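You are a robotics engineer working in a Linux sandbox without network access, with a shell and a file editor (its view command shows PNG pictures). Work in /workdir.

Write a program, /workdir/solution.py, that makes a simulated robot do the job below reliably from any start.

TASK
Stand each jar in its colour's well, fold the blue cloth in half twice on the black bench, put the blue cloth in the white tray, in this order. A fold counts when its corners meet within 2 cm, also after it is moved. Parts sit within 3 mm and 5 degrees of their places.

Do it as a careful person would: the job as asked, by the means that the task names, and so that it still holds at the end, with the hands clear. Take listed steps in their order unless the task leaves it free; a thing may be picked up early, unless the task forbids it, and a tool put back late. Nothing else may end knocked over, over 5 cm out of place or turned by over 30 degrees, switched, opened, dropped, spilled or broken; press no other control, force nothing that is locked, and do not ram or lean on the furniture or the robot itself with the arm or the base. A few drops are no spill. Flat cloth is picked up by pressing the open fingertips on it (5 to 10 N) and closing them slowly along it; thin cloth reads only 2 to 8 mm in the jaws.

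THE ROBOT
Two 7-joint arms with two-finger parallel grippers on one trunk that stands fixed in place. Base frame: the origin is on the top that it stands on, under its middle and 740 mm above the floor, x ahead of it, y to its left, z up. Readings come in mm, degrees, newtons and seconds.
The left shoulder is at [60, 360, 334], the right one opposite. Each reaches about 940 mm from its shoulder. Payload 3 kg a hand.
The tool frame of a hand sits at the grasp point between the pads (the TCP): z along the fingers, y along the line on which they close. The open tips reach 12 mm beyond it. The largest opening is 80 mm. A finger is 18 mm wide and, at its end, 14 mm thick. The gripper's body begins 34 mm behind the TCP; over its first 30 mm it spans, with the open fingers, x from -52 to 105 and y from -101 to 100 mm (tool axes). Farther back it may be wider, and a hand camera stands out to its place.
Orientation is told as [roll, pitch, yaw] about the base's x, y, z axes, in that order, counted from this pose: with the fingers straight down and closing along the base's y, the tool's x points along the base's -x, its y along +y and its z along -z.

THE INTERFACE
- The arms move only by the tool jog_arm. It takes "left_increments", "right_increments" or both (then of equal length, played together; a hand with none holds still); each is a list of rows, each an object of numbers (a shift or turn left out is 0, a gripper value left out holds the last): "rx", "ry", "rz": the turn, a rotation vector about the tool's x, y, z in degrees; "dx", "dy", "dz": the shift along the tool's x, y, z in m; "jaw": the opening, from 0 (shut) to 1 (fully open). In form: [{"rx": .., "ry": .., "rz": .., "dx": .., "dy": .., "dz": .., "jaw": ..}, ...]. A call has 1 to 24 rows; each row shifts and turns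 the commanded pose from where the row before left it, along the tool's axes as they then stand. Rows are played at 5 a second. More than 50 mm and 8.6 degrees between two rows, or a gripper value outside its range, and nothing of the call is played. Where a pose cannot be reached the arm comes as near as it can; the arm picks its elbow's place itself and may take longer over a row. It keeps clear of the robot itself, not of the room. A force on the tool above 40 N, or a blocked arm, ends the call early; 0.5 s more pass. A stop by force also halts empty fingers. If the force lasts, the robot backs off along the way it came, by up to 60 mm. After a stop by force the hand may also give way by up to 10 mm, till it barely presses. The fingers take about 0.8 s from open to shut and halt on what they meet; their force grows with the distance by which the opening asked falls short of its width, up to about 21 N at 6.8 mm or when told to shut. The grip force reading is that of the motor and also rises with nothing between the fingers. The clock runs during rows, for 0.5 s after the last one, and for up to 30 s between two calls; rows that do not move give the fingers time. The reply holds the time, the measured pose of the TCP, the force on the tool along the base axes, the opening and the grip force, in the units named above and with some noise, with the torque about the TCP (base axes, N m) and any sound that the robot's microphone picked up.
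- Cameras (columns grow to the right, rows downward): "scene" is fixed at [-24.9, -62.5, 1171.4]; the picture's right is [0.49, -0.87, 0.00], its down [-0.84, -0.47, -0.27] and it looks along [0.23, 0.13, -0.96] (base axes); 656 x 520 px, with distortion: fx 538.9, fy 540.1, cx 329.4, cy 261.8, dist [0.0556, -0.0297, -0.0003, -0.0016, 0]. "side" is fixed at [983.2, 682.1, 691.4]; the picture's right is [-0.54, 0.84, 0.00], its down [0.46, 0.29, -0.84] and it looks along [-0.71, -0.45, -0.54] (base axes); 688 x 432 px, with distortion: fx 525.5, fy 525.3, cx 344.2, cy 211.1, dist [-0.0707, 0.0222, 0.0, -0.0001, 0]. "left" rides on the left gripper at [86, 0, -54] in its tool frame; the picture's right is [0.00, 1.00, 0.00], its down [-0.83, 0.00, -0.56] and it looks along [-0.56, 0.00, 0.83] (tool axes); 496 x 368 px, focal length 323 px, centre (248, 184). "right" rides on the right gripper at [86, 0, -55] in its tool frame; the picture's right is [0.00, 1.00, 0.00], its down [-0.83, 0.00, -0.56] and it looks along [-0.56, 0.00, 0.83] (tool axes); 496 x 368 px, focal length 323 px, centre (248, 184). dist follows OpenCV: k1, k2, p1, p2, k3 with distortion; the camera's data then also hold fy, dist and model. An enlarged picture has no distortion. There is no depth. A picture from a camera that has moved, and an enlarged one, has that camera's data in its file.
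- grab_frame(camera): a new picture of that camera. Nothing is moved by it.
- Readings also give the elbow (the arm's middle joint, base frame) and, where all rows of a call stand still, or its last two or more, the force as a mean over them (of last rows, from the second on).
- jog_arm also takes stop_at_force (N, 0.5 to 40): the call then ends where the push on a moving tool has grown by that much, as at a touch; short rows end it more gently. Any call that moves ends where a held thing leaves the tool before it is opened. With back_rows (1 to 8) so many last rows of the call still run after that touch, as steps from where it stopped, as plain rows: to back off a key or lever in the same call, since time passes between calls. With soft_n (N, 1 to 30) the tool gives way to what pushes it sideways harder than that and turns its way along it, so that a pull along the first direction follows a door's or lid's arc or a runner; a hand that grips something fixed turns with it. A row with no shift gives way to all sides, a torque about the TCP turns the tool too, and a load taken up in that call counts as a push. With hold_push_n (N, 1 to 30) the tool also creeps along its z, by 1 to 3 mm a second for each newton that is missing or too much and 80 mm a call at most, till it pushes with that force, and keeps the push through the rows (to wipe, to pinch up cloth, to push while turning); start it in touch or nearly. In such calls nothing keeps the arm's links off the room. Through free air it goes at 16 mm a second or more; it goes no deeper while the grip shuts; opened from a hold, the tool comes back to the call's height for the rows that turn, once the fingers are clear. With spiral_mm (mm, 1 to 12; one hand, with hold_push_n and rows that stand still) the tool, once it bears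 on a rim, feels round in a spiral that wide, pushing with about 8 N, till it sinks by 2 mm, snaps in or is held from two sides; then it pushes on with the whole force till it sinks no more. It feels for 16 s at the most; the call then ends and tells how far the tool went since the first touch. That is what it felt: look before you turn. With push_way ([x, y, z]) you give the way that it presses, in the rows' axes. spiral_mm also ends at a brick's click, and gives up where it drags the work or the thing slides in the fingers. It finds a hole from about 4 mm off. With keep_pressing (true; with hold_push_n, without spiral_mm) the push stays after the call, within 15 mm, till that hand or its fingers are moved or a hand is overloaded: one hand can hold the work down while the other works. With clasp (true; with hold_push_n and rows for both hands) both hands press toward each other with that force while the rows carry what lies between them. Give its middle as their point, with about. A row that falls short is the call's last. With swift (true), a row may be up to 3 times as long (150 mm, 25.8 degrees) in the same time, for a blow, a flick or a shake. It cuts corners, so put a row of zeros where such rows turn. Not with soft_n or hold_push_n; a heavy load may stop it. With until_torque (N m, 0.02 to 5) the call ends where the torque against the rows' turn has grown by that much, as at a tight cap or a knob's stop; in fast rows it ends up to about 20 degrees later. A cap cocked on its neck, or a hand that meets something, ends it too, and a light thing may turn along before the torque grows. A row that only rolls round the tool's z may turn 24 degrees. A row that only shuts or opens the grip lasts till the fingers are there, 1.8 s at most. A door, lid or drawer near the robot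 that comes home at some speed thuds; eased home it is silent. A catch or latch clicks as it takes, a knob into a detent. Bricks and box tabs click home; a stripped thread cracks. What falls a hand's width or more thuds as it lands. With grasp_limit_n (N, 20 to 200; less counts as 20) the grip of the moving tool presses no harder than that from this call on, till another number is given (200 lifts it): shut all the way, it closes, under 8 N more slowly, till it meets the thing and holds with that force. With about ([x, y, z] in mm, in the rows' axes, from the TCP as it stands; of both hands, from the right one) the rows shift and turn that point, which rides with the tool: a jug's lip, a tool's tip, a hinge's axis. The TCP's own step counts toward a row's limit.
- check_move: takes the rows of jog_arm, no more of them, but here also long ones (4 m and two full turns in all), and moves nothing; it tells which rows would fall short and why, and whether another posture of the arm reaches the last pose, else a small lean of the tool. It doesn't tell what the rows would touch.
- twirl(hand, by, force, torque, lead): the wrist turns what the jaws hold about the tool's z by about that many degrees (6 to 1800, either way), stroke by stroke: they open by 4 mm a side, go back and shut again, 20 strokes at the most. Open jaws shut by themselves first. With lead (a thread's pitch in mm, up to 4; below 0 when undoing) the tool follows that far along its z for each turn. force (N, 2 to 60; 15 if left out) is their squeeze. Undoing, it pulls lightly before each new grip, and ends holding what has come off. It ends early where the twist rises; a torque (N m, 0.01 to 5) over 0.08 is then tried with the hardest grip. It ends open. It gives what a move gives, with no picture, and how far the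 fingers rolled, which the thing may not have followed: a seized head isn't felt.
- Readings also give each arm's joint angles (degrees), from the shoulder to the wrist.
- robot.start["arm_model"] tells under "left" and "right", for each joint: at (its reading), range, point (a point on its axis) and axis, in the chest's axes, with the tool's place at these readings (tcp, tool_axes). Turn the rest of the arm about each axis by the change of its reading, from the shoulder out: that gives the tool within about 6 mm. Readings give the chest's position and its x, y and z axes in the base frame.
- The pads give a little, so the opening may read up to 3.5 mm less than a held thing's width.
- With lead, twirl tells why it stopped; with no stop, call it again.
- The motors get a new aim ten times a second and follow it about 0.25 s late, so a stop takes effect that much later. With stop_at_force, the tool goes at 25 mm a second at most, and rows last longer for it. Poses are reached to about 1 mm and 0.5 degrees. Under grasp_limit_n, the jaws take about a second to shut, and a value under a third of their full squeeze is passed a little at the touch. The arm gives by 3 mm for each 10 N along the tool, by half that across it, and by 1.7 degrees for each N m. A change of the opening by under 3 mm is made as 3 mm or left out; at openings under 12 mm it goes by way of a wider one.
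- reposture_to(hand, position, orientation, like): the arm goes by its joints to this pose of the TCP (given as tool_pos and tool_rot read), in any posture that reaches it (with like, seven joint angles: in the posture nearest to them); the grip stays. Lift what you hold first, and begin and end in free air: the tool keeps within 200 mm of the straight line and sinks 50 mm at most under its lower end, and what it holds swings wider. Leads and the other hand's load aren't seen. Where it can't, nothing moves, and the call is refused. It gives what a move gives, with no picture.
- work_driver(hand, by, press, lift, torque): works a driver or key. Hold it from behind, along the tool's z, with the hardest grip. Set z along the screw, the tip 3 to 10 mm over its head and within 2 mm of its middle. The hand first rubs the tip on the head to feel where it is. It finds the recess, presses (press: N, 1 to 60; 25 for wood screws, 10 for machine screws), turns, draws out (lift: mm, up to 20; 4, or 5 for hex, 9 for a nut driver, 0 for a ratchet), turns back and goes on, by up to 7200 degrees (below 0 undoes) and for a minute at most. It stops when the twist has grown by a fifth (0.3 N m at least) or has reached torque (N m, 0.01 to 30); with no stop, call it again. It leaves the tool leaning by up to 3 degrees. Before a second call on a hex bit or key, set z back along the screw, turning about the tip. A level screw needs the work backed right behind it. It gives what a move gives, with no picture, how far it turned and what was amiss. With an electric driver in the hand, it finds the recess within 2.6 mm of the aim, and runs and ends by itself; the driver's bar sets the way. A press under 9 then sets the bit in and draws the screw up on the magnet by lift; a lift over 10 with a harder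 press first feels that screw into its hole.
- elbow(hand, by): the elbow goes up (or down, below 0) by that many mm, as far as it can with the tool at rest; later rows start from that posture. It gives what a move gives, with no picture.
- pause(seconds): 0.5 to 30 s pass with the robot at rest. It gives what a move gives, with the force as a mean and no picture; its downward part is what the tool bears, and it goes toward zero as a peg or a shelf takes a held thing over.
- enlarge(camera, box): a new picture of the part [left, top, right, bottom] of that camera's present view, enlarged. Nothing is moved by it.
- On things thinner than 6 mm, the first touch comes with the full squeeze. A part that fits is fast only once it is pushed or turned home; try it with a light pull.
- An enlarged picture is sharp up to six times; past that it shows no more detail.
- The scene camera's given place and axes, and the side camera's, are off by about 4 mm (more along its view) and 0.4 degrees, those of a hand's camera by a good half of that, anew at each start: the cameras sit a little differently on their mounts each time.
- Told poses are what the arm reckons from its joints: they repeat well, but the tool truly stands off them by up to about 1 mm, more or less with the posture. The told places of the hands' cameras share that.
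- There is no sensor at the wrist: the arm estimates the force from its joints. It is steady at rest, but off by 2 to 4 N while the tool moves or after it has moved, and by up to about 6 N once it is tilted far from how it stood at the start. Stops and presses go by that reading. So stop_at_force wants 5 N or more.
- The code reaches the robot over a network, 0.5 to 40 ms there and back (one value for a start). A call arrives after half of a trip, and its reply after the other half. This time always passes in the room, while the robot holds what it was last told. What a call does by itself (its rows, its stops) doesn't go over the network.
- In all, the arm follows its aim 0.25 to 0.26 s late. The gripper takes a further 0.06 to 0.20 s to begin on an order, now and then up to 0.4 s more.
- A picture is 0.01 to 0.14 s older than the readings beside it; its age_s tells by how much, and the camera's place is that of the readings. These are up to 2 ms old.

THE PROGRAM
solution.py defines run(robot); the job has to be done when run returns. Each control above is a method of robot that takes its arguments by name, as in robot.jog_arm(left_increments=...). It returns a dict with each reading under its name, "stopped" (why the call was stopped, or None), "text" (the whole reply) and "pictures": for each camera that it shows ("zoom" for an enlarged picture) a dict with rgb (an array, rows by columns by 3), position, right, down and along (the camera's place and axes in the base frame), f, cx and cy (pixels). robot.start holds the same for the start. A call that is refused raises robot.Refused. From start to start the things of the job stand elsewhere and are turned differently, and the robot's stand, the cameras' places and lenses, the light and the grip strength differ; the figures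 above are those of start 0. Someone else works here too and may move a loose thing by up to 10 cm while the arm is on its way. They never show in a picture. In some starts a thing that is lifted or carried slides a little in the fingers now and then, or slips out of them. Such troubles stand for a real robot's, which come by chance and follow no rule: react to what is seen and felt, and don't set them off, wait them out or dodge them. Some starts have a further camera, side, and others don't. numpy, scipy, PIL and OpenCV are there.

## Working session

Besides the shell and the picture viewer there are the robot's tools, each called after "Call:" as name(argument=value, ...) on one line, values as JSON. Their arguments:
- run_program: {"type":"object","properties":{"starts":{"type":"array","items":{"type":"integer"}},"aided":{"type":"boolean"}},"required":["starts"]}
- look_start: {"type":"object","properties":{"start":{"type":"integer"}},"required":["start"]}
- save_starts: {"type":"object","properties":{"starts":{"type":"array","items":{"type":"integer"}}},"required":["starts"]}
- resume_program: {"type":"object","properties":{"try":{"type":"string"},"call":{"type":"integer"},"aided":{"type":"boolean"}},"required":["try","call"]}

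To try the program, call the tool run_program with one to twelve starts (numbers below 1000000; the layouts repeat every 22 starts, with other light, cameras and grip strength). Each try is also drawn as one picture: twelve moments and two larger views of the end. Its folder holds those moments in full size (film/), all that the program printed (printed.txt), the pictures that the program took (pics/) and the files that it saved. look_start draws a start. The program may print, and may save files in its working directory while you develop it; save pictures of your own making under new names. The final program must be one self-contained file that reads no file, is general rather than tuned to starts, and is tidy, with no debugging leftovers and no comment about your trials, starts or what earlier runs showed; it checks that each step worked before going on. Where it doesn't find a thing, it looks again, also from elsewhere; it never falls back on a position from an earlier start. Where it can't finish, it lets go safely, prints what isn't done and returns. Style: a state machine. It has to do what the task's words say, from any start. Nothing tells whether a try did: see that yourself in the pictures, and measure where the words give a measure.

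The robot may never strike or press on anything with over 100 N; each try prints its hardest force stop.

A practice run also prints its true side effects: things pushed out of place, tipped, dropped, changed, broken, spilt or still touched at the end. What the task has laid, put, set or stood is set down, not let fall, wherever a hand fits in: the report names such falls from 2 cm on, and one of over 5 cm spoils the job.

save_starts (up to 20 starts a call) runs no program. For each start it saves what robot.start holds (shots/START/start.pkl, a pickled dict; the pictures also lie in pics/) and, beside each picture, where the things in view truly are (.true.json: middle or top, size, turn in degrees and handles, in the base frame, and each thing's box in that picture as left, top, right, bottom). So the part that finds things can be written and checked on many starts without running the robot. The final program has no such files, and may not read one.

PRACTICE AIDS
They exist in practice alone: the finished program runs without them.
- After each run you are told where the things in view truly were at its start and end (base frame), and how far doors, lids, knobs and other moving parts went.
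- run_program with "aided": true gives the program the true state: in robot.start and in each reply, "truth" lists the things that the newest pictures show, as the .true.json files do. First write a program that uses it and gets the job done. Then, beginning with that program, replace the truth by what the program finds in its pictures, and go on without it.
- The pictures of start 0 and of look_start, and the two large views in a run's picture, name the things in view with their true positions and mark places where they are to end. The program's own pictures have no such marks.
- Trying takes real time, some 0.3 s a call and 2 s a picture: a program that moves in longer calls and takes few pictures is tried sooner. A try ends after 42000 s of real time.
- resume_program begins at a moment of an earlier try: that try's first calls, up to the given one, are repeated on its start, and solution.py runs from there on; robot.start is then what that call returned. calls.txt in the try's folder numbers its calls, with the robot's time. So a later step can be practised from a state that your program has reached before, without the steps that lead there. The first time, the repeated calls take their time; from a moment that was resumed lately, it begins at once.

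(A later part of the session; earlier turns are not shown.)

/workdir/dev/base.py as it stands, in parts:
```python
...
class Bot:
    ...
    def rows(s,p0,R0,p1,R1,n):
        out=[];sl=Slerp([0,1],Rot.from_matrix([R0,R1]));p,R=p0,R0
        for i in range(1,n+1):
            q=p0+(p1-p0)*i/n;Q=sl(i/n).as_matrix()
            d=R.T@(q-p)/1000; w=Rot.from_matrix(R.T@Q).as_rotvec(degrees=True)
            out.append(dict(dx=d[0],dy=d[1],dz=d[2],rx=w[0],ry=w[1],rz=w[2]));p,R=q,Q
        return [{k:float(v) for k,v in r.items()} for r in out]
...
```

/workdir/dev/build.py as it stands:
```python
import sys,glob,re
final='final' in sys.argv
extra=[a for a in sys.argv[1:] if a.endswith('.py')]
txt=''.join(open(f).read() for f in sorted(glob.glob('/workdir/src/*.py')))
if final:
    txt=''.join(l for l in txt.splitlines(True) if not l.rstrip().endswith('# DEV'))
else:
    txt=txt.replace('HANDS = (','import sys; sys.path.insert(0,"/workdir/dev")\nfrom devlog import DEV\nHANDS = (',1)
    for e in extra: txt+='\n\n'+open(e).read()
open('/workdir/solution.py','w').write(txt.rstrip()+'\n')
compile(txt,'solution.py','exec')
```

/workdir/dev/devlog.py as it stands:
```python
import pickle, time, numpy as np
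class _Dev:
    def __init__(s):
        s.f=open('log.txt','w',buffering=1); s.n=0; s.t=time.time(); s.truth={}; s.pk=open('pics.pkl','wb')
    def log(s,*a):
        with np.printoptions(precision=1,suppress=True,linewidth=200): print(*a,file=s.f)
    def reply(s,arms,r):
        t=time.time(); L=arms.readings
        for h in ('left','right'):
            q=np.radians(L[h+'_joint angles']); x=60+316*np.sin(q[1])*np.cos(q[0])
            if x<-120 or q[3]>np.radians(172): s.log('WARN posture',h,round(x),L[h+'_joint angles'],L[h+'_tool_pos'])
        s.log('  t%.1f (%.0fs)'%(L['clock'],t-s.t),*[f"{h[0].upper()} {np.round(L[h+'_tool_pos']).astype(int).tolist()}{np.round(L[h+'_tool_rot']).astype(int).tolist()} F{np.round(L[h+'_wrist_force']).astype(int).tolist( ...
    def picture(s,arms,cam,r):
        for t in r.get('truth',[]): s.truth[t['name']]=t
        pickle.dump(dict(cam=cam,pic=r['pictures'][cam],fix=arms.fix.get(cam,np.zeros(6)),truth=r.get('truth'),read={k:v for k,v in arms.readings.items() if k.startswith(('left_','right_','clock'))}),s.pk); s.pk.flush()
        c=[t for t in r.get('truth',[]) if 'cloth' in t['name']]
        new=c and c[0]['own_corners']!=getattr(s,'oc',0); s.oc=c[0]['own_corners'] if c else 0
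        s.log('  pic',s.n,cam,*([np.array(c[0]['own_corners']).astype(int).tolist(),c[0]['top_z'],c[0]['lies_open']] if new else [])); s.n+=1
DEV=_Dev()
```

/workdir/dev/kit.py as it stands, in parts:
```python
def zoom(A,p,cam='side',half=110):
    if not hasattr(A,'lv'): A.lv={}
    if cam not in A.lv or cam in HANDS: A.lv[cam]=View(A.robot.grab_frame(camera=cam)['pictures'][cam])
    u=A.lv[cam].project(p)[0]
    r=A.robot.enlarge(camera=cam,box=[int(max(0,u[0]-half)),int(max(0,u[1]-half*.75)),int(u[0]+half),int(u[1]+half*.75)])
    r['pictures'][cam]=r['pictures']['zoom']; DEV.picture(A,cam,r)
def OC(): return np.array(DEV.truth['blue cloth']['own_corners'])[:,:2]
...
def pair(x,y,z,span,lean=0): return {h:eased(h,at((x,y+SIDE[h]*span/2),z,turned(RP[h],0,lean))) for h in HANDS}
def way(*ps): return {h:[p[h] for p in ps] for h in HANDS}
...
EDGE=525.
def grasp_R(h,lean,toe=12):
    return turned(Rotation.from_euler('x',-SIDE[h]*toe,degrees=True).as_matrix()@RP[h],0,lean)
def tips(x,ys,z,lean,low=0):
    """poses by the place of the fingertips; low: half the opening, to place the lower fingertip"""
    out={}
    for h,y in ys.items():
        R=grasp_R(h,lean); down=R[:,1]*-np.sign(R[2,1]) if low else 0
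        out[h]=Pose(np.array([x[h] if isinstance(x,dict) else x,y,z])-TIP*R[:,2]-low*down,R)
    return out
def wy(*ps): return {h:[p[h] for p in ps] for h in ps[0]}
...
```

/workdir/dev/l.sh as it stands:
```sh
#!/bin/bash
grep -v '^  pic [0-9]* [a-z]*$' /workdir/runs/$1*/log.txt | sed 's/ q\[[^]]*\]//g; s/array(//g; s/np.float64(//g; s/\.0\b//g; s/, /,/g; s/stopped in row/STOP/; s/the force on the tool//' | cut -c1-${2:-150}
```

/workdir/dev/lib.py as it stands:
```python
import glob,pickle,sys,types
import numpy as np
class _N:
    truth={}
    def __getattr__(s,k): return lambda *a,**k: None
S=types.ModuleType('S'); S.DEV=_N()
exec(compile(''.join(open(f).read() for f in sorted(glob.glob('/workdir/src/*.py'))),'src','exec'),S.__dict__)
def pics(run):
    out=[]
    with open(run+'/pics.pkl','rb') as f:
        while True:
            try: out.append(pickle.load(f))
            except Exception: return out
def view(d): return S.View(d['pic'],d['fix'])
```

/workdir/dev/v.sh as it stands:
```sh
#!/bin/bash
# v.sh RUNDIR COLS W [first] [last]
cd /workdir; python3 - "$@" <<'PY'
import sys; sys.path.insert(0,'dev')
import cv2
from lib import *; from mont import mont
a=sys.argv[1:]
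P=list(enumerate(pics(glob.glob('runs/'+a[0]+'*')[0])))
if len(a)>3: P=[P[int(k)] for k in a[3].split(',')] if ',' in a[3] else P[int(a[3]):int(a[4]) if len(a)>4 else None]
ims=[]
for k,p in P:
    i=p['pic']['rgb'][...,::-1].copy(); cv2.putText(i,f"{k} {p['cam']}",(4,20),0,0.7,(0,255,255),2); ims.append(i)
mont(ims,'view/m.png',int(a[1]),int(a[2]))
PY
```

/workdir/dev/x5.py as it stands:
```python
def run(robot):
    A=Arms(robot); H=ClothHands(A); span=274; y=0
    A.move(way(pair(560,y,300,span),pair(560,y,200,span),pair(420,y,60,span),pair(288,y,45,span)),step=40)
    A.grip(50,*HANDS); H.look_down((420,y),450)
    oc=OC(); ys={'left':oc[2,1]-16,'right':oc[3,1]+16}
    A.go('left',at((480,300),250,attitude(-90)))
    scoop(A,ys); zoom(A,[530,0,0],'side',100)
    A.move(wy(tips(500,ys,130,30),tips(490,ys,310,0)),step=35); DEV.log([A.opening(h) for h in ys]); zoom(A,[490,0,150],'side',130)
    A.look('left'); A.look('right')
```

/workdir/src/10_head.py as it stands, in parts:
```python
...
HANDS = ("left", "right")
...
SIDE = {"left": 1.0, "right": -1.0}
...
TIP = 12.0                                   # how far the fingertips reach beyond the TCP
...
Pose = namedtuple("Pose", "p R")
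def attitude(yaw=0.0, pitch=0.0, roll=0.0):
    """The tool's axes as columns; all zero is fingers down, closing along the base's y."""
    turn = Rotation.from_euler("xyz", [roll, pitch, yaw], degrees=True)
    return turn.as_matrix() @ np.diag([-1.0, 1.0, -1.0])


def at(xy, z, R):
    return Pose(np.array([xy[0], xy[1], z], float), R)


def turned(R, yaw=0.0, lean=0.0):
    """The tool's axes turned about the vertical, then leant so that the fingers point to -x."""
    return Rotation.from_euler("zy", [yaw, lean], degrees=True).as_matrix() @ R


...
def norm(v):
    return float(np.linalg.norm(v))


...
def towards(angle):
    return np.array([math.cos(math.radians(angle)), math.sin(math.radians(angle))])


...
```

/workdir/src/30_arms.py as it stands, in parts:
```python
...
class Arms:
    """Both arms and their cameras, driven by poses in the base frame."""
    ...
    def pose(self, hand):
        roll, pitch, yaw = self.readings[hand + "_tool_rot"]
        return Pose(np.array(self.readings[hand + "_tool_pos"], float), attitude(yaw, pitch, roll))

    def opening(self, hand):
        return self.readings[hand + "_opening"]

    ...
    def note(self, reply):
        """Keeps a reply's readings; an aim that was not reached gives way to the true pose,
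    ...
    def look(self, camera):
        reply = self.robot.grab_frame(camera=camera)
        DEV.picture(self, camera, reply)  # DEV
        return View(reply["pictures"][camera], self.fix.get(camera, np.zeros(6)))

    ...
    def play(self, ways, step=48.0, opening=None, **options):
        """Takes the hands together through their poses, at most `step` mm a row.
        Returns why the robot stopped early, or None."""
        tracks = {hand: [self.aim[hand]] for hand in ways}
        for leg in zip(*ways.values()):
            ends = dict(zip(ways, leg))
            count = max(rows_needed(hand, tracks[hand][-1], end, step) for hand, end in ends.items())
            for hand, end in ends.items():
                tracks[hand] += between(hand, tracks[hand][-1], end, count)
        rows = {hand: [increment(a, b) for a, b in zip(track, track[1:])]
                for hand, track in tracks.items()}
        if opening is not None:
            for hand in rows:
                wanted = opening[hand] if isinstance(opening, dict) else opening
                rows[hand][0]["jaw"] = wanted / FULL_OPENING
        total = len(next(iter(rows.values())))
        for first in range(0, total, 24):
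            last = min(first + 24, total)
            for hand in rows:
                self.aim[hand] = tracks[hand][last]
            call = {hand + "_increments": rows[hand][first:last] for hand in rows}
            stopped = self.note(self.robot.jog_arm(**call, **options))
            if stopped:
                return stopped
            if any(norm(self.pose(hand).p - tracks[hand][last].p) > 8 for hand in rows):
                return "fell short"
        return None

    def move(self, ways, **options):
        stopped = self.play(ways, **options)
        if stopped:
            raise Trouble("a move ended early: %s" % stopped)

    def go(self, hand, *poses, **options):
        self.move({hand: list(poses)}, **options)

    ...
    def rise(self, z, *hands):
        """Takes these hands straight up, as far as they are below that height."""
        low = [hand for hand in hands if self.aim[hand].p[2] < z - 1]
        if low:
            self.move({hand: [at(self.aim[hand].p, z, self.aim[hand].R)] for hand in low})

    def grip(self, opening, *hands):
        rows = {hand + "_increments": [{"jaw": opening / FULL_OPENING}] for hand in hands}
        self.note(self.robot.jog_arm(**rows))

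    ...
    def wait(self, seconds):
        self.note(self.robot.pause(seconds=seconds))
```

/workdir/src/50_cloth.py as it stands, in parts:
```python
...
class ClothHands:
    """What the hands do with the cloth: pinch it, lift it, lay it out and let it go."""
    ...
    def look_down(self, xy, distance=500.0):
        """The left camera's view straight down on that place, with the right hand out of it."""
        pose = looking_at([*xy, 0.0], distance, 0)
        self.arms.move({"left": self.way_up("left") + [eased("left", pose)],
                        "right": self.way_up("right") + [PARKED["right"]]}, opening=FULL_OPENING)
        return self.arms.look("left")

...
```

```bash
cd /workdir; cat runs/022_start0/log.txt | cut -c1-400; ls runs/022_start0; cat runs/022_start0/printed.txt | tail -5; grep -n "look_down" -r dev/x4.py | head
```

```text
  t264.4 (240s) L [288,138,45][0,0,-90] F[1,1,0] o2.0 q[-52,-30,117,160,80,27,-101] R [287,-136,45][0,0,90] F[0,0,0] o2.2 q[124,-65,-106,160,-96,61,11] 
  t265.8 (12s) L [287,138,45][0,0,-90] F[0,1,1] o50.0 q[-52,-30,117,160,80,27,-101] R [287,-136,45][0,0,90] F[0,1,0] o50.4 q[124,-65,-106,160,-96,61,11] 
  t267.1 (5s) L [287,137,75][0,0,-90] F[-2,1,0] o79.9 q[-40,-26,103,164,69,27,-93] R [288,-136,67][0,0,90] F[1,0,0] o79.9 q[121,-64,-102,161,-92,62,10] 
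calls.txt
film
film.png
log.txt
pics.pkl
printed.txt
solution.py
                    "right": self.way_up("right") + [PARKED["right"]]}, opening=FULL_OPENING)
                    ^^^^^^^^^^^^^^^^^^^^^^^^^^^^^^^^^^^^^^^^^^^^^^^^^^^^^^^^^^^^^^^^^^^^^^^^^
  File "solution.py", line 476, in move
    raise Trouble("a move ended early: %s" % stopped)
<run_path>.Trouble: a move ended early: fell short
```

View /workdir/runs/022_start0/film.png

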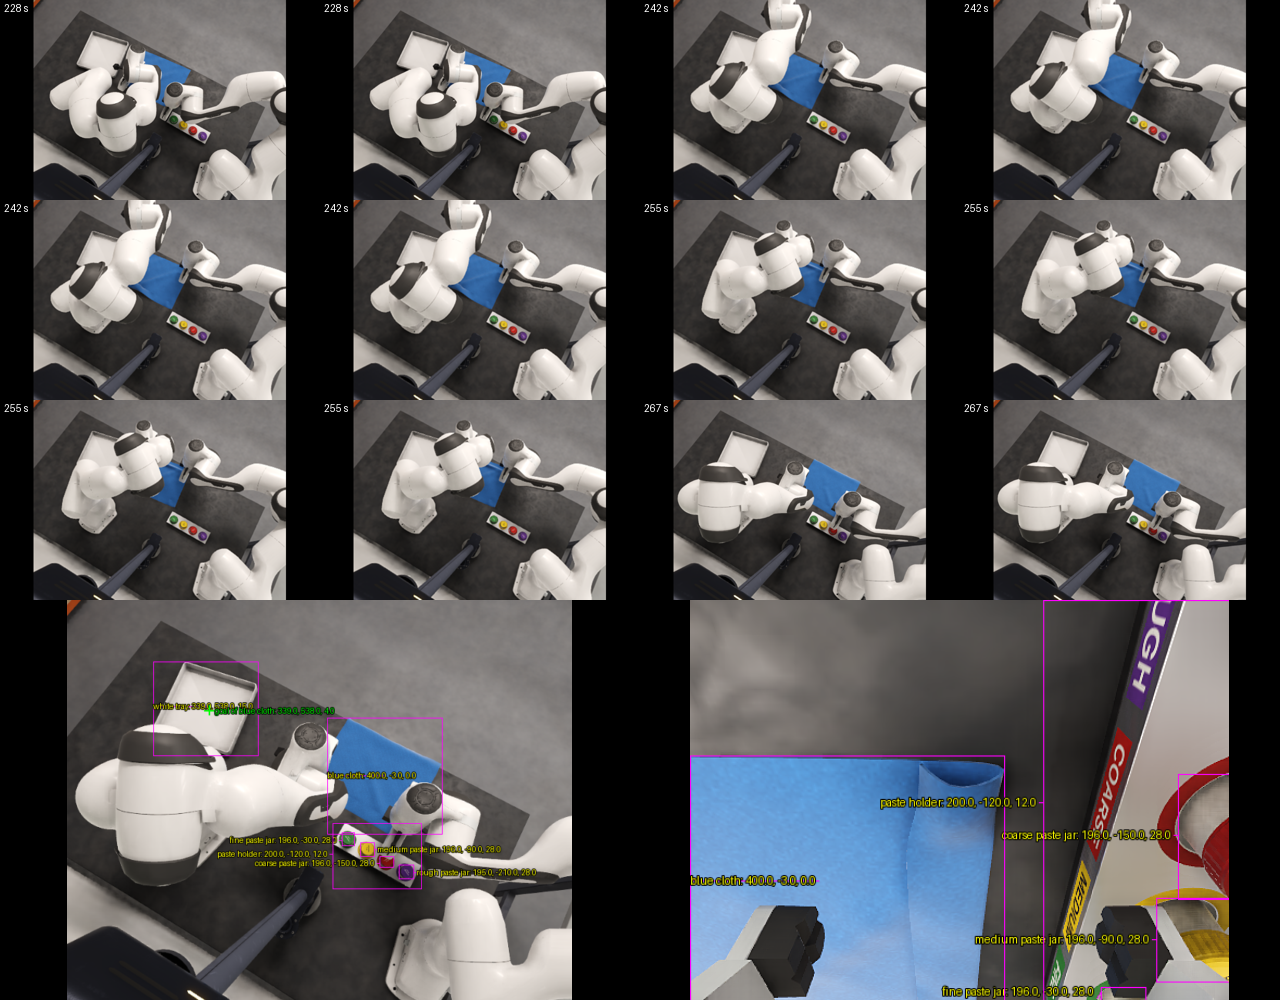

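```bash
cd /workdir; python3 - <<'E'
s=open('dev/devlog.py').read()
s=s.replace("*[f'{k}={r[k]}' for k in r if 'sound' in k or 'short' in k or 'heard' in k])","*[f'{k}={r[k]}' for k in r if not k.startswith(('left_','right_','chest','clock','text','pictures','stopped','truth'))]); s.text=r['text']")
open('dev/devlog.py','w').write(s)
s=open('src/30_arms.py').read()
s=s.replace("""                return "fell short\"""","""                DEV.log("SHORT", len(rows[hand][first:last]), [l for l in DEV.text.splitlines() if not l.startswith(("left_", "right_", "chest"))])  # DEV
                return "fell short\"""")
open('src/30_arms.py','w').write(s)
s=open('dev/x5.py').read()
s=s.replace("""    A.move(way(pair(560,y,300,span),pair(560,y,200,span),pair(420,y,60,span),pair(288,y,45,span)),step=40)
    A.grip(50,*HANDS); H.look_down((420,y),450)
""","""    try: H.look_down((420,y),450)
    except Trouble: H.look_down((420,y),450)
""")
open('dev/x5.py','w').write(s)
E
python3 dev/build.py dev/kit.py dev/x5.py
```

```text
(no output)
```

Call:
resume_program(try="022_start0", call=173, aided=true)

```text
start 0: the program crashed; ended at 268 s after 2 calls; force stops 0; side effects: none; picture: runs/023_start0/film.png
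truly, at the start (base frame, mm): rough paste jar middle [458.0, -19.0, 22.0], turned 77.0 degrees; coarse paste jar middle [306.0, 77.0, 22.0], turned -15.0 degrees; medium paste jar middle [220.0, -320.0, 22.0], turned -169.0 degrees; fine paste jar middle [330.0, -69.0, 22.0], turned 76.0 degrees; blue cloth middle [294.0, 280.0, 19.0], its own corners [[286.0, 163.0, 1.0], [239.0, 288.0, 1.0], [284.0, 389.0, 1.0], [322.0, 305.0, 61.0]], 26% lying open; black bench top [150.0, 200.0, 0.0], turned 90.0 degrees; tray top [339.0, 538.0, 4.0], turned 101.0 degrees; white tray middle [339.0, 538.0, 15.0], turned 101.0 degrees; paste holder middle [200.0, -120.0, 12.0], turned 90.0 degrees
truly, at the end (base frame, mm): rough paste jar middle [195.0, -210.0, 28.0], turned 62.0 degrees; coarse paste jar middle [196.0, -150.0, 28.0], turned -30.0 degrees; medium paste jar middle [196.0, -90.0, 28.0], turned -154.0 degrees; fine paste jar middle [196.0, -30.0, 28.0], turned 64.0 degrees; blue cloth middle [400.0, -3.0, 0.0], its own corners [[302.0, -158.0, 3.0], [314.0, 152.0, 3.0], [544.0, 149.0, -14.0], [545.0, -163.0, -6.0]], 87% lying open; black bench top [150.0, 200.0, 0.0], turned 90.0 degrees; tray top [339.0, 538.0, 4.0], turned 101.0 degrees; paste holder middle [200.0, -120.0, 12.0], turned 90.0 degrees; white tray middle [339.0, 538.0, 15.0], turned 101.0 degrees
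Traceback (most recent call last):
  File "solution.py", line 1087, in run
    try: H.look_down((420,y),450)
         ~~~~~~~~~~~^^^^^^^^^^^^^
  File "solution.py", line 795, in look_down
    self.arms.move({"left": self.way_up("left") + [eased("left", pose)],
    ~~~~~~~~~~~~~~^^^^^^^^^^^^^^^^^^^^^^^^^^^^^^^^^^^^^^^^^^^^^^^^^^^^^^
  File "solution.py", line 477, in move
    raise Trouble("a move ended early: %s" % stopped)
<run_path>.Trouble: a move ended early: fell short

During handling of the above exception, another exception occurred:

Traceback (most recent call last):
  File "solution.py", line 1088, in run
    except Trouble: H.look_down((420,y),450)
                    ~~~~~~~~~~~^^^^^^^^^^^^^
  File "solution.py", line 795, in look_down
    self.arms.move({"left": self.way_up("left") + [eased("left", pose)],
    ~~~~~~~~~~~~~~^^^^^^^^^^^^^^^^^^^^^^^^^^^^^^^^^^^^^^^^^^^^^^^^^^^^^^
  File "solution.py", line 477, in move
    raise Trouble("a move ended early: %s" % stopped)
<run_path>.Trouble: a move ended early: fell short
```

```bash
cd /workdir; cat runs/023_start0/log.txt | cut -c1-700
```

```text
  t267.7 (69s) L [288,138,75][0,0,-90] F[-2,1,0] o79.9 q[-41,-26,103,164,69,27,-93] R [287,-137,67][0,0,90] F[2,0,0] o79.9 q[121,-64,-102,161,-92,62,10]  right hand out of reach, approached as far as the arm can=row 1 (row 1: the arm would meet the robot's body; short by 9.0 mm and 0.0 degrees) left joints allow a turn about the tool's z of=[150.0, -210.0] right joints allow a turn about the tool's z of=[100.0, -210.0] stops so far=1, the hardest at 40 N
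SHORT 15 ['clock: 267.7', "right hand out of reach, approached as far as the arm can: row 1 (row 1: the arm would meet the robot's body; short by 9.0 mm and 0.0 degrees)", "left joints allow a turn about the tool's z of: [150.0, -210.0]", "right joints allow a turn about the tool's z of: [100.0, -210.0]", 'stops so far: 1, the hardest at 40 N']
  t268.4 (4s) L [288,138,106][0,0,-90] F[-2,1,0] o79.9 q[-25,-28,85,166,61,32,-87] R [287,-137,68][0,0,90] F[1,0,0] o79.9 q[120,-64,-101,161,-91,62,10]  right hand out of reach, approached as far as the arm can=row 1 (row 1: the arm would meet the robot's body; short by 37.0 mm and 0.0 degrees) left joints allow a turn about the tool's z of=[150.0, -210.0] right joints allow a turn about the tool's z of=[100.0, -210.0] stops so far=1, the hardest at 40 N
SHORT 14 ['clock: 268.4', "right hand out of reach, approached as far as the arm can: row 1 (row 1: the arm would meet the robot's body; short by 37.0 mm and 0.0 degrees)", "left joints allow a turn about the tool's z of: [150.0, -210.0]", "right joints allow a turn about the tool's z of: [100.0, -210.0]", 'stops so far: 1, the hardest at 40 N']
```

```bash
cd /workdir; grep '^  t' runs/017_start0/log.txt | sed 's/F\[[^]]*\] o[0-9.]* //g; s/([0-9]*s)//' | cut -c1-170 | awk 'NR%2==0' | head -30; python3 - <<'E'
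import pickle
s=pickle.load(open('shots/0/start.pkl','rb'))
for h in ('left','right'):
    m=s['arm_model'][h]
    print(h, m if h=='left' else [j['range'] for j in m['joints']] if 'joints' in m else '')
E
```

```text
  t190.7  L [400,300,250][0,0,-68] q[-3,-30,14,161,9,49,-65] R [474,-24,102][0,1,121] q[156,-42,-118,126,-56,46,-45] 
  t193.7  L [400,300,250][0,0,-68] q[-3,-30,14,161,9,49,-65] R [475,-20,14][0,0,121] q[157,-61,-121,121,-76,51,-36] 
  t203.7  L [400,300,249][0,0,-68] q[-3,-30,14,161,9,49,-65] R [474,-21,35][0,0,121] q[155,-60,-118,122,-74,52,-36] 
  t206.9  L [353,222,22][0,0,-62] q[17,17,-1,164,-39,-1,-7] R [474,-21,35][0,0,121] q[155,-60,-118,122,-74,52,-36] 
  t212.2  L [352,223,14][0,0,-61] q[19,19,-4,163,-40,-2,-6] R [474,-21,35][0,0,121] q[155,-60,-118,122,-74,52,-36] 
  t215.6  L [470,292,300][0,0,-90] q[-7,-22,16,146,7,55,-86] R [470,30,300][0,0,90] q[147,-40,-91,114,-43,71,-17] 
  t220.1  L [589,302,101][0,0,-90] q[-7,20,13,131,-9,29,-77] R [590,20,99][0,0,90] q[164,-62,-116,99,-63,63,-20] 
  t223.6  L [324,302,90][-9,2,-90] q[-4,-8,19,173,7,24,-82] R [325,20,90][0,0,90] q[157,-50,-108,138,-70,51,12] 
  t228.3  L [256,300,41][-20,6,-91] q[-59,-50,106,168,74,60,-121] R [256,20,40][0,0,90] q[164,-56,-113,142,-82,50,26] 
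left {'at': [-11.12, -10.91, 2.04, 139.81, 0.47, 51.06, -9.47], 'range': [[-164.0, 164.0], [-99.0, 99.0], [-164.0, 164.0], [6.0, 174.0], [-164.0, 164.0], [-33.0, 179.0], [-209.0, 119.0]], 'point': [[60.0, 360.0, 0.0], [60.0, 360.0, 0.0], [1.3, 348.5, 310.3], [81.3, 361.2, 325.9], [427.3, 417.9, 149.0], [427.3, 417.9, 149.0], [514.2, 432.4, 42.0]], 'axis': [[0.0, 0.0, -1.0], [-0.1928, 0.9812, 0.0], [0.1857, 0.0365, -0.9819], [-0.1584, 0.9873, 0.0067], [-0.7677, -0.1275, 0.628], [-0.1635, 0.9865, 0.0004], [-0.0006, -0.0005, 1.0]], 'slides': [False, False, False, False, False, False, False], 'tcp': [514.3, 432.4, -58.0], 'tool_axes': [[-1.0, 0.001, -0.0006], [0.001, 1.0, 0.0005], [0.0006, 0.0005, -1.0]]}
right 
```

```bash
cd /workdir; python3 - <<'E'
s=open('dev/devlog.py').read()
s=s.replace("'pictures','stopped','truth'))]","'pictures','stopped','truth','left joints','right joints','stops so'))]")
open('dev/devlog.py','w').write(s)
s=open('dev/x5.py').read()
s=s.replace("""    try: H.look_down((420,y),450)
    except Trouble: H.look_down((420,y),450)
""","""    A.move(way(pair(330,y,70,span),pair(380,y,160,span)))
    for h in HANDS: A.note(robot.elbow(hand=h,by=200)); DEV.log(A.readings[h+'_elbow'])
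    H.look_down((420,y),450)
""")
open('dev/x5.py','w').write(s)
E
python3 dev/build.py dev/kit.py dev/x5.py
```

```text
(no output)
```

Call:
resume_program(try="022_start0", call=173, aided=true)

```text
start 0: the program crashed; ended at 285 s after 11 calls; force stops 1, the hardest at 53 N; side effects: none; picture: runs/024_start0/film.png
truly, at the start (base frame, mm): rough paste jar middle [458.0, -19.0, 22.0], turned 77.0 degrees; coarse paste jar middle [306.0, 77.0, 22.0], turned -15.0 degrees; medium paste jar middle [220.0, -320.0, 22.0], turned -169.0 degrees; fine paste jar middle [330.0, -69.0, 22.0], turned 76.0 degrees; blue cloth middle [294.0, 280.0, 19.0], its own corners [[286.0, 163.0, 1.0], [239.0, 288.0, 1.0], [284.0, 389.0, 1.0], [322.0, 305.0, 61.0]], 26% lying open; black bench top [150.0, 200.0, 0.0], turned 90.0 degrees; tray top [339.0, 538.0, 4.0], turned 101.0 degrees; white tray middle [339.0, 538.0, 15.0], turned 101.0 degrees; paste holder middle [200.0, -120.0, 12.0], turned 90.0 degrees
truly, at the end (base frame, mm): rough paste jar middle [195.0, -210.0, 28.0], turned 62.0 degrees; coarse paste jar middle [196.0, -150.0, 28.0], turned -30.0 degrees; medium paste jar middle [196.0, -90.0, 28.0], turned -154.0 degrees; fine paste jar middle [196.0, -30.0, 28.0], turned 64.0 degrees; blue cloth middle [400.0, -3.0, 0.0], its own corners [[302.0, -158.0, 3.0], [314.0, 152.0, 3.0], [544.0, 149.0, -14.0], [545.0, -163.0, -6.0]], 87% lying open; black bench top [150.0, 200.0, 0.0], turned 90.0 degrees; tray top [339.0, 538.0, 4.0], turned 101.0 degrees; paste holder middle [200.0, -120.0, 12.0], turned 90.0 degrees; white tray middle [339.0, 538.0, 15.0], turned 101.0 degrees
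Traceback (most recent call last):
  File "solution.py", line 1092, in run
    scoop(A,ys); zoom(A,[530,0,0],'side',100)
    ~~~~~^^^^^^
  File "solution.py", line 1077, in scoop
    A.move(wy(tips(EDGE+5,ys,1,lean,40)),step=12)
    ~~~~~~^^^^^^^^^^^^^^^^^^^^^^^^^^^^^^^^^^^^^^^
  File "solution.py", line 477, in move
    raise Trouble("a move ended early: %s" % stopped)
<run_path>.Trouble: a move ended early: stopped in row 4 (right hand): the force on the tool passed its limit at 53 N (the readings are from after the stop); the commanded pose is now the measured one
```

```bash
cd /workdir; cat runs/024_start0/log.txt | cut -c1-330; dev/v.sh 024 4 380
```

```text
  t268.0 (81s) L [381,136,159][0,0,-90] F[-2,0,1] o50.0 q[-40,-34,82,154,52,45,-92] R [380,-138,160][0,0,90] F[-1,-1,1] o50.4 q[114,-65,-85,151,-73,70,-6] 
  t269.8 (5s) L [381,136,159][0,0,-90] F[-1,0,0] o50.0 q[-7,-10,44,157,14,31,-65] R [380,-138,160][0,0,90] F[-1,0,1] o50.4 q[114,-65,-85,151,-73,70,-6]  left hand out of reach, approached as far as the arm can=row 1
[69.9, 303.0, 656.0]
  t271.8 (6s) L [381,136,159][0,0,-90] F[-1,0,0] o50.0 q[-7,-10,44,157,14,31,-65] R [381,-138,160][0,0,90] F[0,0,0] o50.4 q[89,-14,-58,157,-22,32,-40]  right hand out of reach, approached as far as the arm can=row 1
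[129.0, -394.1, 650.9]
  t275.5 (12s) L [461,1,358][0,34,0] F[-2,0,1] o79.9 q[-8,21,50,94,7,97,42] R [489,-602,399][0,0,0] F[2,0,-1] o79.9 q[41,-27,-61,120,-24,75,-10] 
  pic 0 left [[302, -158, 3], [314, 152, 3], [544, 149, -14], [545, -163, -6]] 12.0 0.87
  t278.4 (11s) L [481,300,249][0,0,-91] F[-1,0,0] o79.9 q[-16,-16,24,148,9,47,-90] R [489,-602,399][0,0,0] F[2,1,-1] o79.9 q[41,-28,-61,121,-24,75,-10] 
  t282.3 (12s) L [569,136,-1][-62,-6,-79] F[2,-1,1] o79.9 q[-1,72,23,65,7,102,-66] R [568,-150,-2][62,-6,79] F[-3,-2,1] o79.9 q[161,-84,-127,66,-21,104,-52] 
  pic 1 left
  pic 2 right
  t283.7 (7s) L [521,136,-2][-62,-6,-79] F[-1,0,1] o79.9 q[-4,64,24,83,8,92,-67] R [522,-150,-1][62,-6,80] F[-1,-3,-1] o79.9 q[153,-80,-126,83,-22,96,-49] 
  t284.9 (8s) L [521,136,10][-62,-6,-79] F[1,-2,-9] o79.9 q[-4,62,24,84,8,92,-67] R [521,-149,11][62,-6,80] F[-2,-1,-10] o79.9 q[153,-79,-125,84,-21,96,-49] stopped in row 4 (right hand): the force on the tool passed its limit at 53 N (the readings are from after the stop); the commanded pose is now the measured one
```

View /workdir/view/m.png

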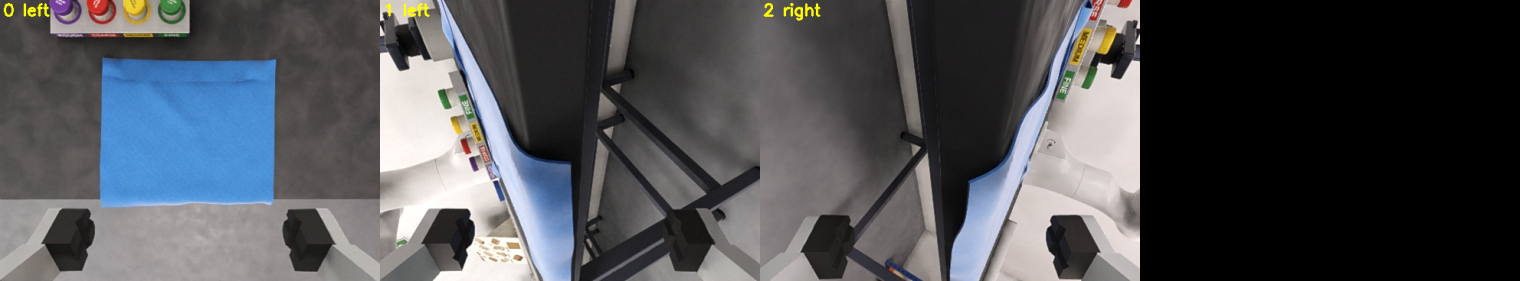

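View /workdir/runs/024_start0/film.png

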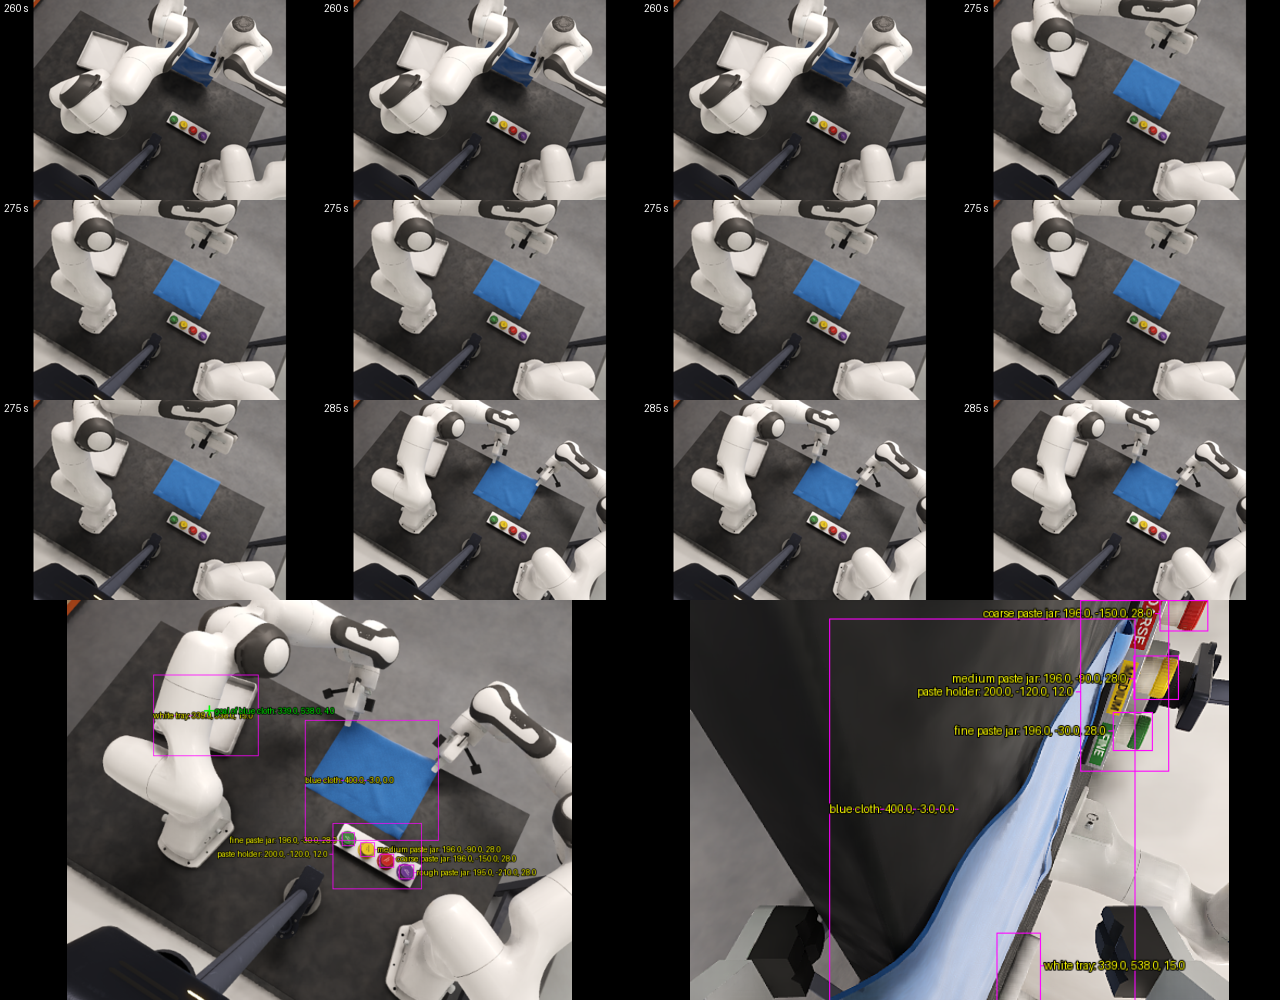

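```bash
cd /workdir; tail -11 runs/024_start0/calls.txt; cat > dev/x5.py <<'E'
def run(robot):
    A=Arms(robot); H=ClothHands(A); lean=62; ys={'left':133,'right':-147}; X=EDGE+10
    A.move(wy(tips(X,ys,-42,lean,40)),step=12)
    for h in ys: A.look(h)
    A.move(wy(tips(X,ys,0,lean,40)),step=12)
    for h in ys: A.look(h)
    for w in (28,16,6):
        A.grip(2*w,*ys); A.move(wy(tips(X,ys,0,lean,w)),step=12)
    A.grip(0,*ys); DEV.log('scooped',[A.opening(h) for h in ys])
    for h in ys: A.look(h)
    zoom(A,[530,0,0],'side',100)
    A.move(wy(tips(500,ys,130,30),tips(490,ys,310,0)),step=35); DEV.log([A.opening(h) for h in ys]); zoom(A,[490,0,150],'side',130)
    A.look('left'); A.look('right')
E
python3 dev/build.py dev/kit.py dev/x5.py
```

```text
174 268.0 s jog_arm
175 269.8 s elbow
176 271.8 s elbow
177 275.5 s jog_arm
178 275.5 s grab_frame
179 278.4 s jog_arm
180 282.3 s jog_arm
181 282.4 s grab_frame
182 282.4 s grab_frame
183 283.7 s jog_arm
184 284.9 s jog_arm
```

Call:
resume_program(try="024_start0", call=180, aided=true)

```text
start 0: the program ran to its end; ended at 296 s after 21 calls; force stops 0; side effects: pk cloth is still touched; picture: runs/025_start0/film.png
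truly, at the start (base frame, mm): rough paste jar middle [458.0, -19.0, 22.0], turned 77.0 degrees; coarse paste jar middle [306.0, 77.0, 22.0], turned -15.0 degrees; medium paste jar middle [220.0, -320.0, 22.0], turned -169.0 degrees; fine paste jar middle [330.0, -69.0, 22.0], turned 76.0 degrees; blue cloth middle [294.0, 280.0, 19.0], its own corners [[286.0, 163.0, 1.0], [239.0, 288.0, 1.0], [284.0, 389.0, 1.0], [322.0, 305.0, 61.0]], 26% lying open; black bench top [150.0, 200.0, 0.0], turned 90.0 degrees; tray top [339.0, 538.0, 4.0], turned 101.0 degrees; white tray middle [339.0, 538.0, 15.0], turned 101.0 degrees; paste holder middle [200.0, -120.0, 12.0], turned 90.0 degrees
truly, at the end (base frame, mm): rough paste jar middle [195.0, -210.0, 28.0], turned 62.0 degrees; coarse paste jar middle [196.0, -150.0, 28.0], turned -30.0 degrees; medium paste jar middle [196.0, -90.0, 28.0], turned -154.0 degrees; fine paste jar middle [196.0, -30.0, 28.0], turned 64.0 degrees; blue cloth middle [486.0, -8.0, 164.0], its own corners [[474.0, -165.0, 11.0], [465.0, 143.0, 16.0], [489.0, 140.0, 328.0], [490.0, -160.0, 324.0]], 11% lying open; black bench top [150.0, 200.0, 0.0], turned 90.0 degrees; tray top [339.0, 538.0, 4.0], turned 101.0 degrees; paste holder middle [200.0, -120.0, 12.0], turned 90.0 degrees
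```

```bash
cd /workdir; dev/l.sh 025 130; dev/v.sh 025 4 380
```

```text
  t283.7 (115s) L [526,136,-2][-62,-6,-79] F[0,0,1] o79.9 R [526,-150,-1][62,-6,80] F[-1,-2,-1] o79.9 
  pic 0 left [[302,-158,3],[314,152,3],[544,149,-14],[545,-163,-6]] 12 0.87
  t285 (9s) L [526,135,41][-62,-6,-79] F[0,0,0] o79.9 R [526,-150,41][62,-6,80] F[-4,-4,-2] o79.9 
  pic 2 left [[302,-158,3],[314,152,3],[543,147,15],[546,-162,8]] 22 0.88
  t286.2 (12s) L [526,135,41][-62,-6,-79] F[0,0,0] o56 R [527,-150,41][62,-6,80] F[-4,-4,-2] o56 
  t286.9 (7s) L [531,136,30][-62,-6,-79] F[0,0,0] o56 R [532,-150,30][62,-6,80] F[-4,-4,-1] o56 
  t288.6 (15s) L [533,136,31][-62,-6,-79] F[0,1,1] o32.1 R [532,-150,30][62,-6,80] F[-4,-4,-1] o32.1 
  t289.5 (8s) L [536,136,18][-63,-6,-80] F[0,0,2] o32.1 R [538,-150,20][62,-6,80] F[-2,-3,-1] o32.1 
  t290.6 (9s) L [536,136,18][-63,-6,-80] F[0,0,2] o12 R [538,-150,20][62,-6,80] F[-2,-3,-2] o12 
  t291.5 (9s) L [543,136,11][-62,-6,-80] F[-1,0,-1] o12 R [543,-150,11][62,-6,80] F[-2,-2,-1] o12 
  t292.8 (12s) L [543,136,11][-62,-6,-80] F[-1,0,0] o2 R [543,-150,11][62,-6,80] F[-2,-2,-1] o2 
scooped [2,2]
  pic 4 left [[302,-158,3],[314,152,3],[548,140,14],[545,-160,12]] 14 0.88
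  t295.5 (35s) L [489,135,322][0,-12,-90] F[-2,1,0] o2 R [490,-149,322][0,-12,90] F[0,0,-1] o2 
[2,2]
  pic 7 side [[472,-165,13],[458,143,18],[489,140,328],[490,-160,324]] 328 0.12
  pic 8 left [[474,-165,11],[463,143,16],[489,140,328],[490,-160,324]] 328 0.11
  pic 9 right [[474,-165,11],[464,143,16],[489,140,328],[490,-160,324]] 328 0.11
```

View /workdir/view/m.png

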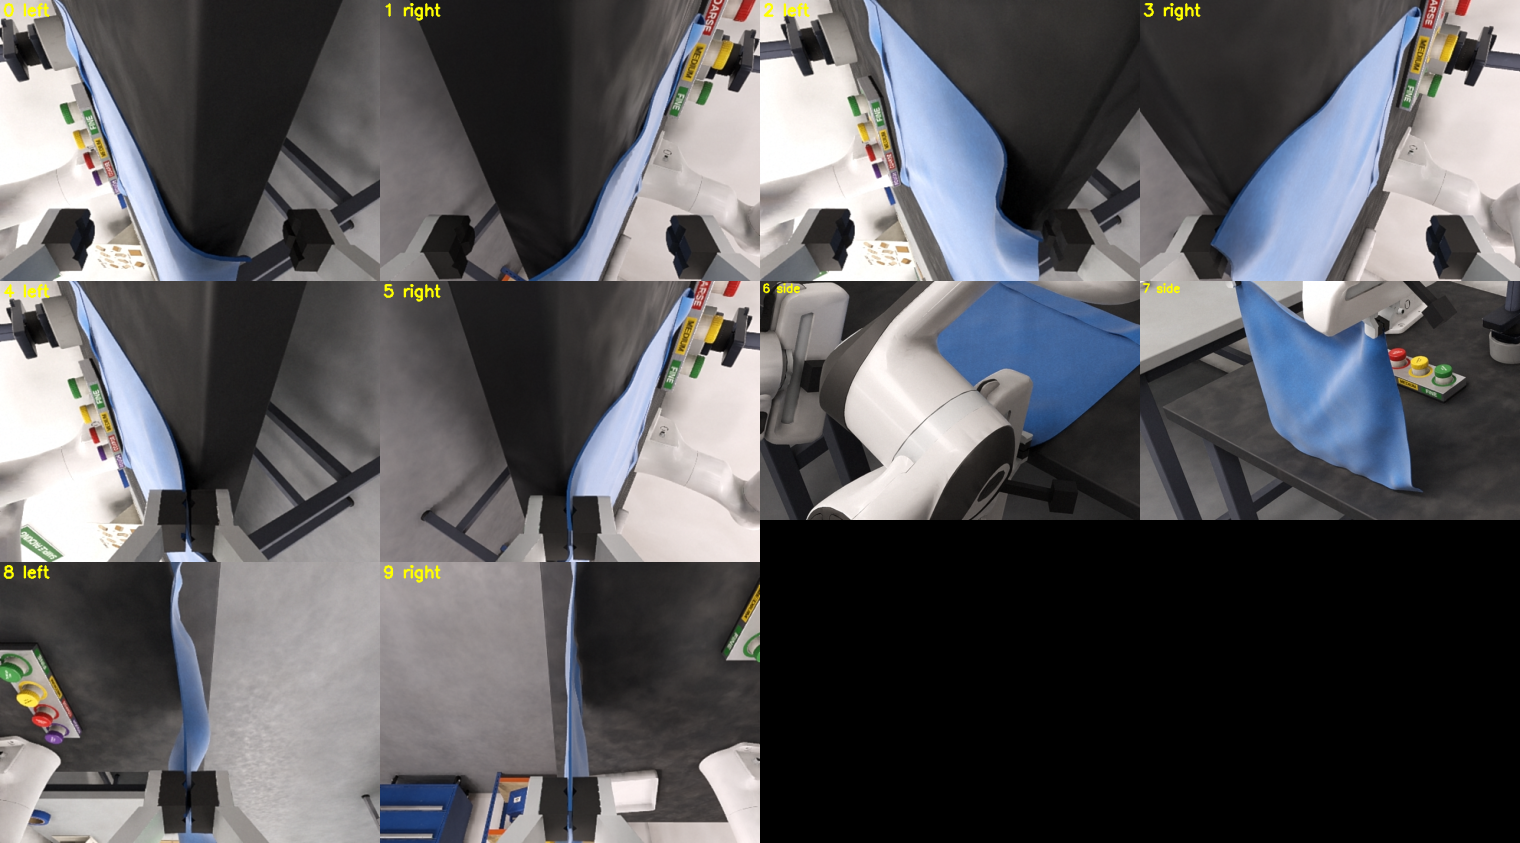

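```bash
cd /workdir; tail -5 runs/025_start0/calls.txt; python3 - <<'E'
s=open('dev/devlog.py').read()
s=s.replace("class _Dev:","""from scipy.spatial.transform import Rotation as _R
_M=pickle.load(open('/workdir/shots/0/start.pkl','rb'))['arm_model']
def skeleton(h,q):
    m=_M[h]; P=np.array(m['point']+[m['tcp']],float); Ax=np.array(m['axis'],float)
    for j in range(7):
        r=_R.from_rotvec(Ax[j]/np.linalg.norm(Ax[j])*(q[j]-m['at'][j]),degrees=True).as_matrix()
        P[j+1:]=(P[j+1:]-P[j])@r.T+P[j]; Ax[j+1:]=Ax[j+1:]@r.T
    P[:,2]+=334; d=(P[7]-P[6])/np.linalg.norm(P[7]-P[6])
    pts=[P[0]-[0,0,300],P[0],P[2],P[3],P[4],P[7]-207*d,P[7]-100*d]
    return np.vstack([np.linspace(a,b,12) for a,b in zip(pts,pts[1:])])
class _Dev:""")
s=s.replace("        s.log('  t%.1f","""        a,b=(skeleton(h,L[h+'_joint angles']) for h in ('left','right')); D=np.linalg.norm(a[:,None]-b,axis=2)
        if D.min()<165: s.log('WARN arms',round(D.min()),np.array(np.unravel_index(D.argmin(),D.shape))/12)
        s.log('  t%.1f""")
open('dev/devlog.py','w').write(s)
E
cat >> dev/kit.py <<'E'
def both(c,z,span,head=90,lean=0,toe=0):
    """by fingertips"""
    out={}
    for h in HANDS:
        l=lean[h] if isinstance(lean,dict) else lean
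        R=turned(grasp_R(h,l,toe),head-90)
        out[h]=Pose(np.append(np.array(c,float)+SIDE[h]*span/2*towards(head),z)-TIP*R[:,2],R)
    return out
def C(A,tag):
    A.look('scene'); DEV.log(tag)
E
cat > dev/x5.py <<'E'
def run(robot):
    A=Arms(robot); H=ClothHands(A); S=286; X=393; Y=180
    A.note(robot.elbow(hand='right',by=200))
    A.play(wy(both((470,20),330,S+12,90,0,12)),step=8,stop_at_force=5); DEV.log('span',norm(A.pose('left').p-A.pose('right').p))
    S=norm(A.pose('left').p-A.pose('right').p)-5-4
    ln={'left':0,'right':25}
    A.move(wy(both((430,120),325,S,45),both((X,Y+55),312,S,0,ln)),step=30); A.wait(0.6); zoom(A,[X,Y,130],'side',150)
    A.move(wy(both((X,Y+15),285,S,0,ln),both((X,Y-30),265,S,0,ln)),step=25); zoom(A,[X,Y,60],'side',120)
    A.move(wy(both((X,Y-200),125,S,0)),step=25); zoom(A,[X,Y-50,60],'side',120)
    A.move(wy(both((X,Y-120),125,S,0),both((X,Y-70),95,S,0)),step=25); zoom(A,[X,Y-50,60],'side',120)
    A.look('left'); A.look('right'); oc=OC(); ye=oc[:2,1].mean()
    A.move(wy(both((X,ye-40),40,S,0,-10),both((X,ye-16),11,S,0,-15)),step=15); zoom(A,[X,Y-50,30],'side',120)
    A.look('left'); A.look('right')
    A.grip(50,*HANDS); A.rise(110,*HANDS); A.look('left'); A.look('right')
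    A.go('right',at((330,-150),250,attitude(60)))
    H.look_down((420,100),450)
E
python3 dev/build.py dev/kit.py dev/x5.py
```

```text
197 292.9 s enlarge
198 295.5 s jog_arm
199 295.6 s enlarge
200 295.6 s grab_frame
201 295.6 s grab_frame
```

Call:
resume_program(try="025_start0", call=198, aided=true)

```text
start 0: the program ran to its end; ended at 326 s after 25 calls; force stops 0; side effects: none; picture: runs/026_start0/film.png
truly, at the start (base frame, mm): rough paste jar middle [458.0, -19.0, 22.0], turned 77.0 degrees; coarse paste jar middle [306.0, 77.0, 22.0], turned -15.0 degrees; medium paste jar middle [220.0, -320.0, 22.0], turned -169.0 degrees; fine paste jar middle [330.0, -69.0, 22.0], turned 76.0 degrees; blue cloth middle [294.0, 280.0, 19.0], its own corners [[286.0, 163.0, 1.0], [239.0, 288.0, 1.0], [284.0, 389.0, 1.0], [322.0, 305.0, 61.0]], 26% lying open; black bench top [150.0, 200.0, 0.0], turned 90.0 degrees; tray top [339.0, 538.0, 4.0], turned 101.0 degrees; white tray middle [339.0, 538.0, 15.0], turned 101.0 degrees; paste holder middle [200.0, -120.0, 12.0], turned 90.0 degrees
truly, at the end (base frame, mm): rough paste jar middle [195.0, -210.0, 28.0], turned 62.0 degrees; coarse paste jar middle [196.0, -150.0, 28.0], turned -30.0 degrees; medium paste jar middle [196.0, -90.0, 28.0], turned -154.0 degrees; fine paste jar middle [196.0, -30.0, 28.0], turned 64.0 degrees; blue cloth middle [394.0, 144.0, 2.0], its own corners [[234.0, 217.0, 1.0], [548.0, 224.0, 0.0], [552.0, 219.0, 1.0], [238.0, 218.0, 2.0]], 53% lying open; black bench top [150.0, 200.0, 0.0], turned 90.0 degrees; tray top [339.0, 538.0, 4.0], turned 101.0 degrees
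```

```bash
cd /workdir; dev/l.sh 026 130; dev/v.sh 026 4 380
```

```text
  t297.6 (139s) L [489,135,322][0,-12,-90] F[-2,1,0] o2 R [489,-149,321][0,-12,90] F[1,0,0] o2  right hand out of reach,approached
  t300 (21s) L [474,165,338][0,-12,-90] F[-1,-2,1] o2 R [472,-132,339][0,-12,90] F[-1,4,0] o2 STOP 6 (left hand):  changed by as m
span 297.60472106470354
  t303.6 (43s) L [536,236,325][0,0,-180] F[-2,0,1] o2 R [248,229,323][25,0,0] F[-1,-1,0] o2 
  t304.7 (10s) L [536,236,325][0,0,-180] F[-2,0,1] o2 R [248,228,323][25,0,0] F[-1,-1,0] o2 
  pic 0 side [[235,250,18],[539,272,23],[541,236,331],[238,226,327]] 331 0.12
  t306.8 (25s) L [537,152,277][0,0,-180] F[-2,1,1] o2 R [249,145,275][25,0,0] F[1,0,-2] o2 
  pic 1 side [[235,217,11],[541,229,15],[541,152,283],[239,144,279]] 283 0.29
  t309.2 (27s) L [537,-22,136][0,0,-180] F[-2,1,1] o2 R [248,-19,136][0,0,0] F[1,1,1] o2 
  pic 2 side [[237,212,17],[547,216,2],[541,-21,142],[238,-19,141]] 142 0.76
  t311.1 (24s) L [537,111,107][0,0,180] F[-3,0,0] o2 R [247,111,106][0,0,0] F[1,-1,0] o2 
  pic 3 side [[237,212,17],[546,217,1],[542,111,113],[238,111,111]] 113 0.55
  pic 4 left [[237,212,17],[546,217,1],[542,112,113],[238,111,111]] 113 0.55
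  pic 5 right [[237,212,16],[546,217,1],[542,112,113],[238,111,111]] 113 0.55
  t313.5 (33s) L [538,202,24][15,0,180] F[-1,0,7] o2 R [249,201,23][-15,0,0] F[2,2,3] o2 
  pic 6 side [[235,216,6],[548,223,8],[543,204,30],[239,202,27]] 30 0.52
  pic 7 left [[234,216,6],[548,223,8],[543,204,30],[239,202,27]] 30 0.52
  t316.5 (33s) L [538,201,25][15,0,180] F[-1,1,2] o50 R [249,202,22][-15,0,0] F[1,1,2] o49.7 
  t317.4 (5s) L [537,202,107][15,0,180] F[1,0,0] o50 R [250,201,110][-15,0,0] F[1,1,1] o49.7 
  pic 9 left [[234,217,1],[548,224,0],[552,219,1],[238,218,2]] 11 0.53
  t320.5 (9s) L [538,202,107][15,0,180] F[0,0,0] o50 R [330,-150,250][0,0,60] F[2,0,0] o49.7 
  t326.2 (15s) L [461,100,358][0,34,0] F[0,0,0] o79.9 R [489,-601,401][0,0,0] F[-1,1,0] o79.7 
```

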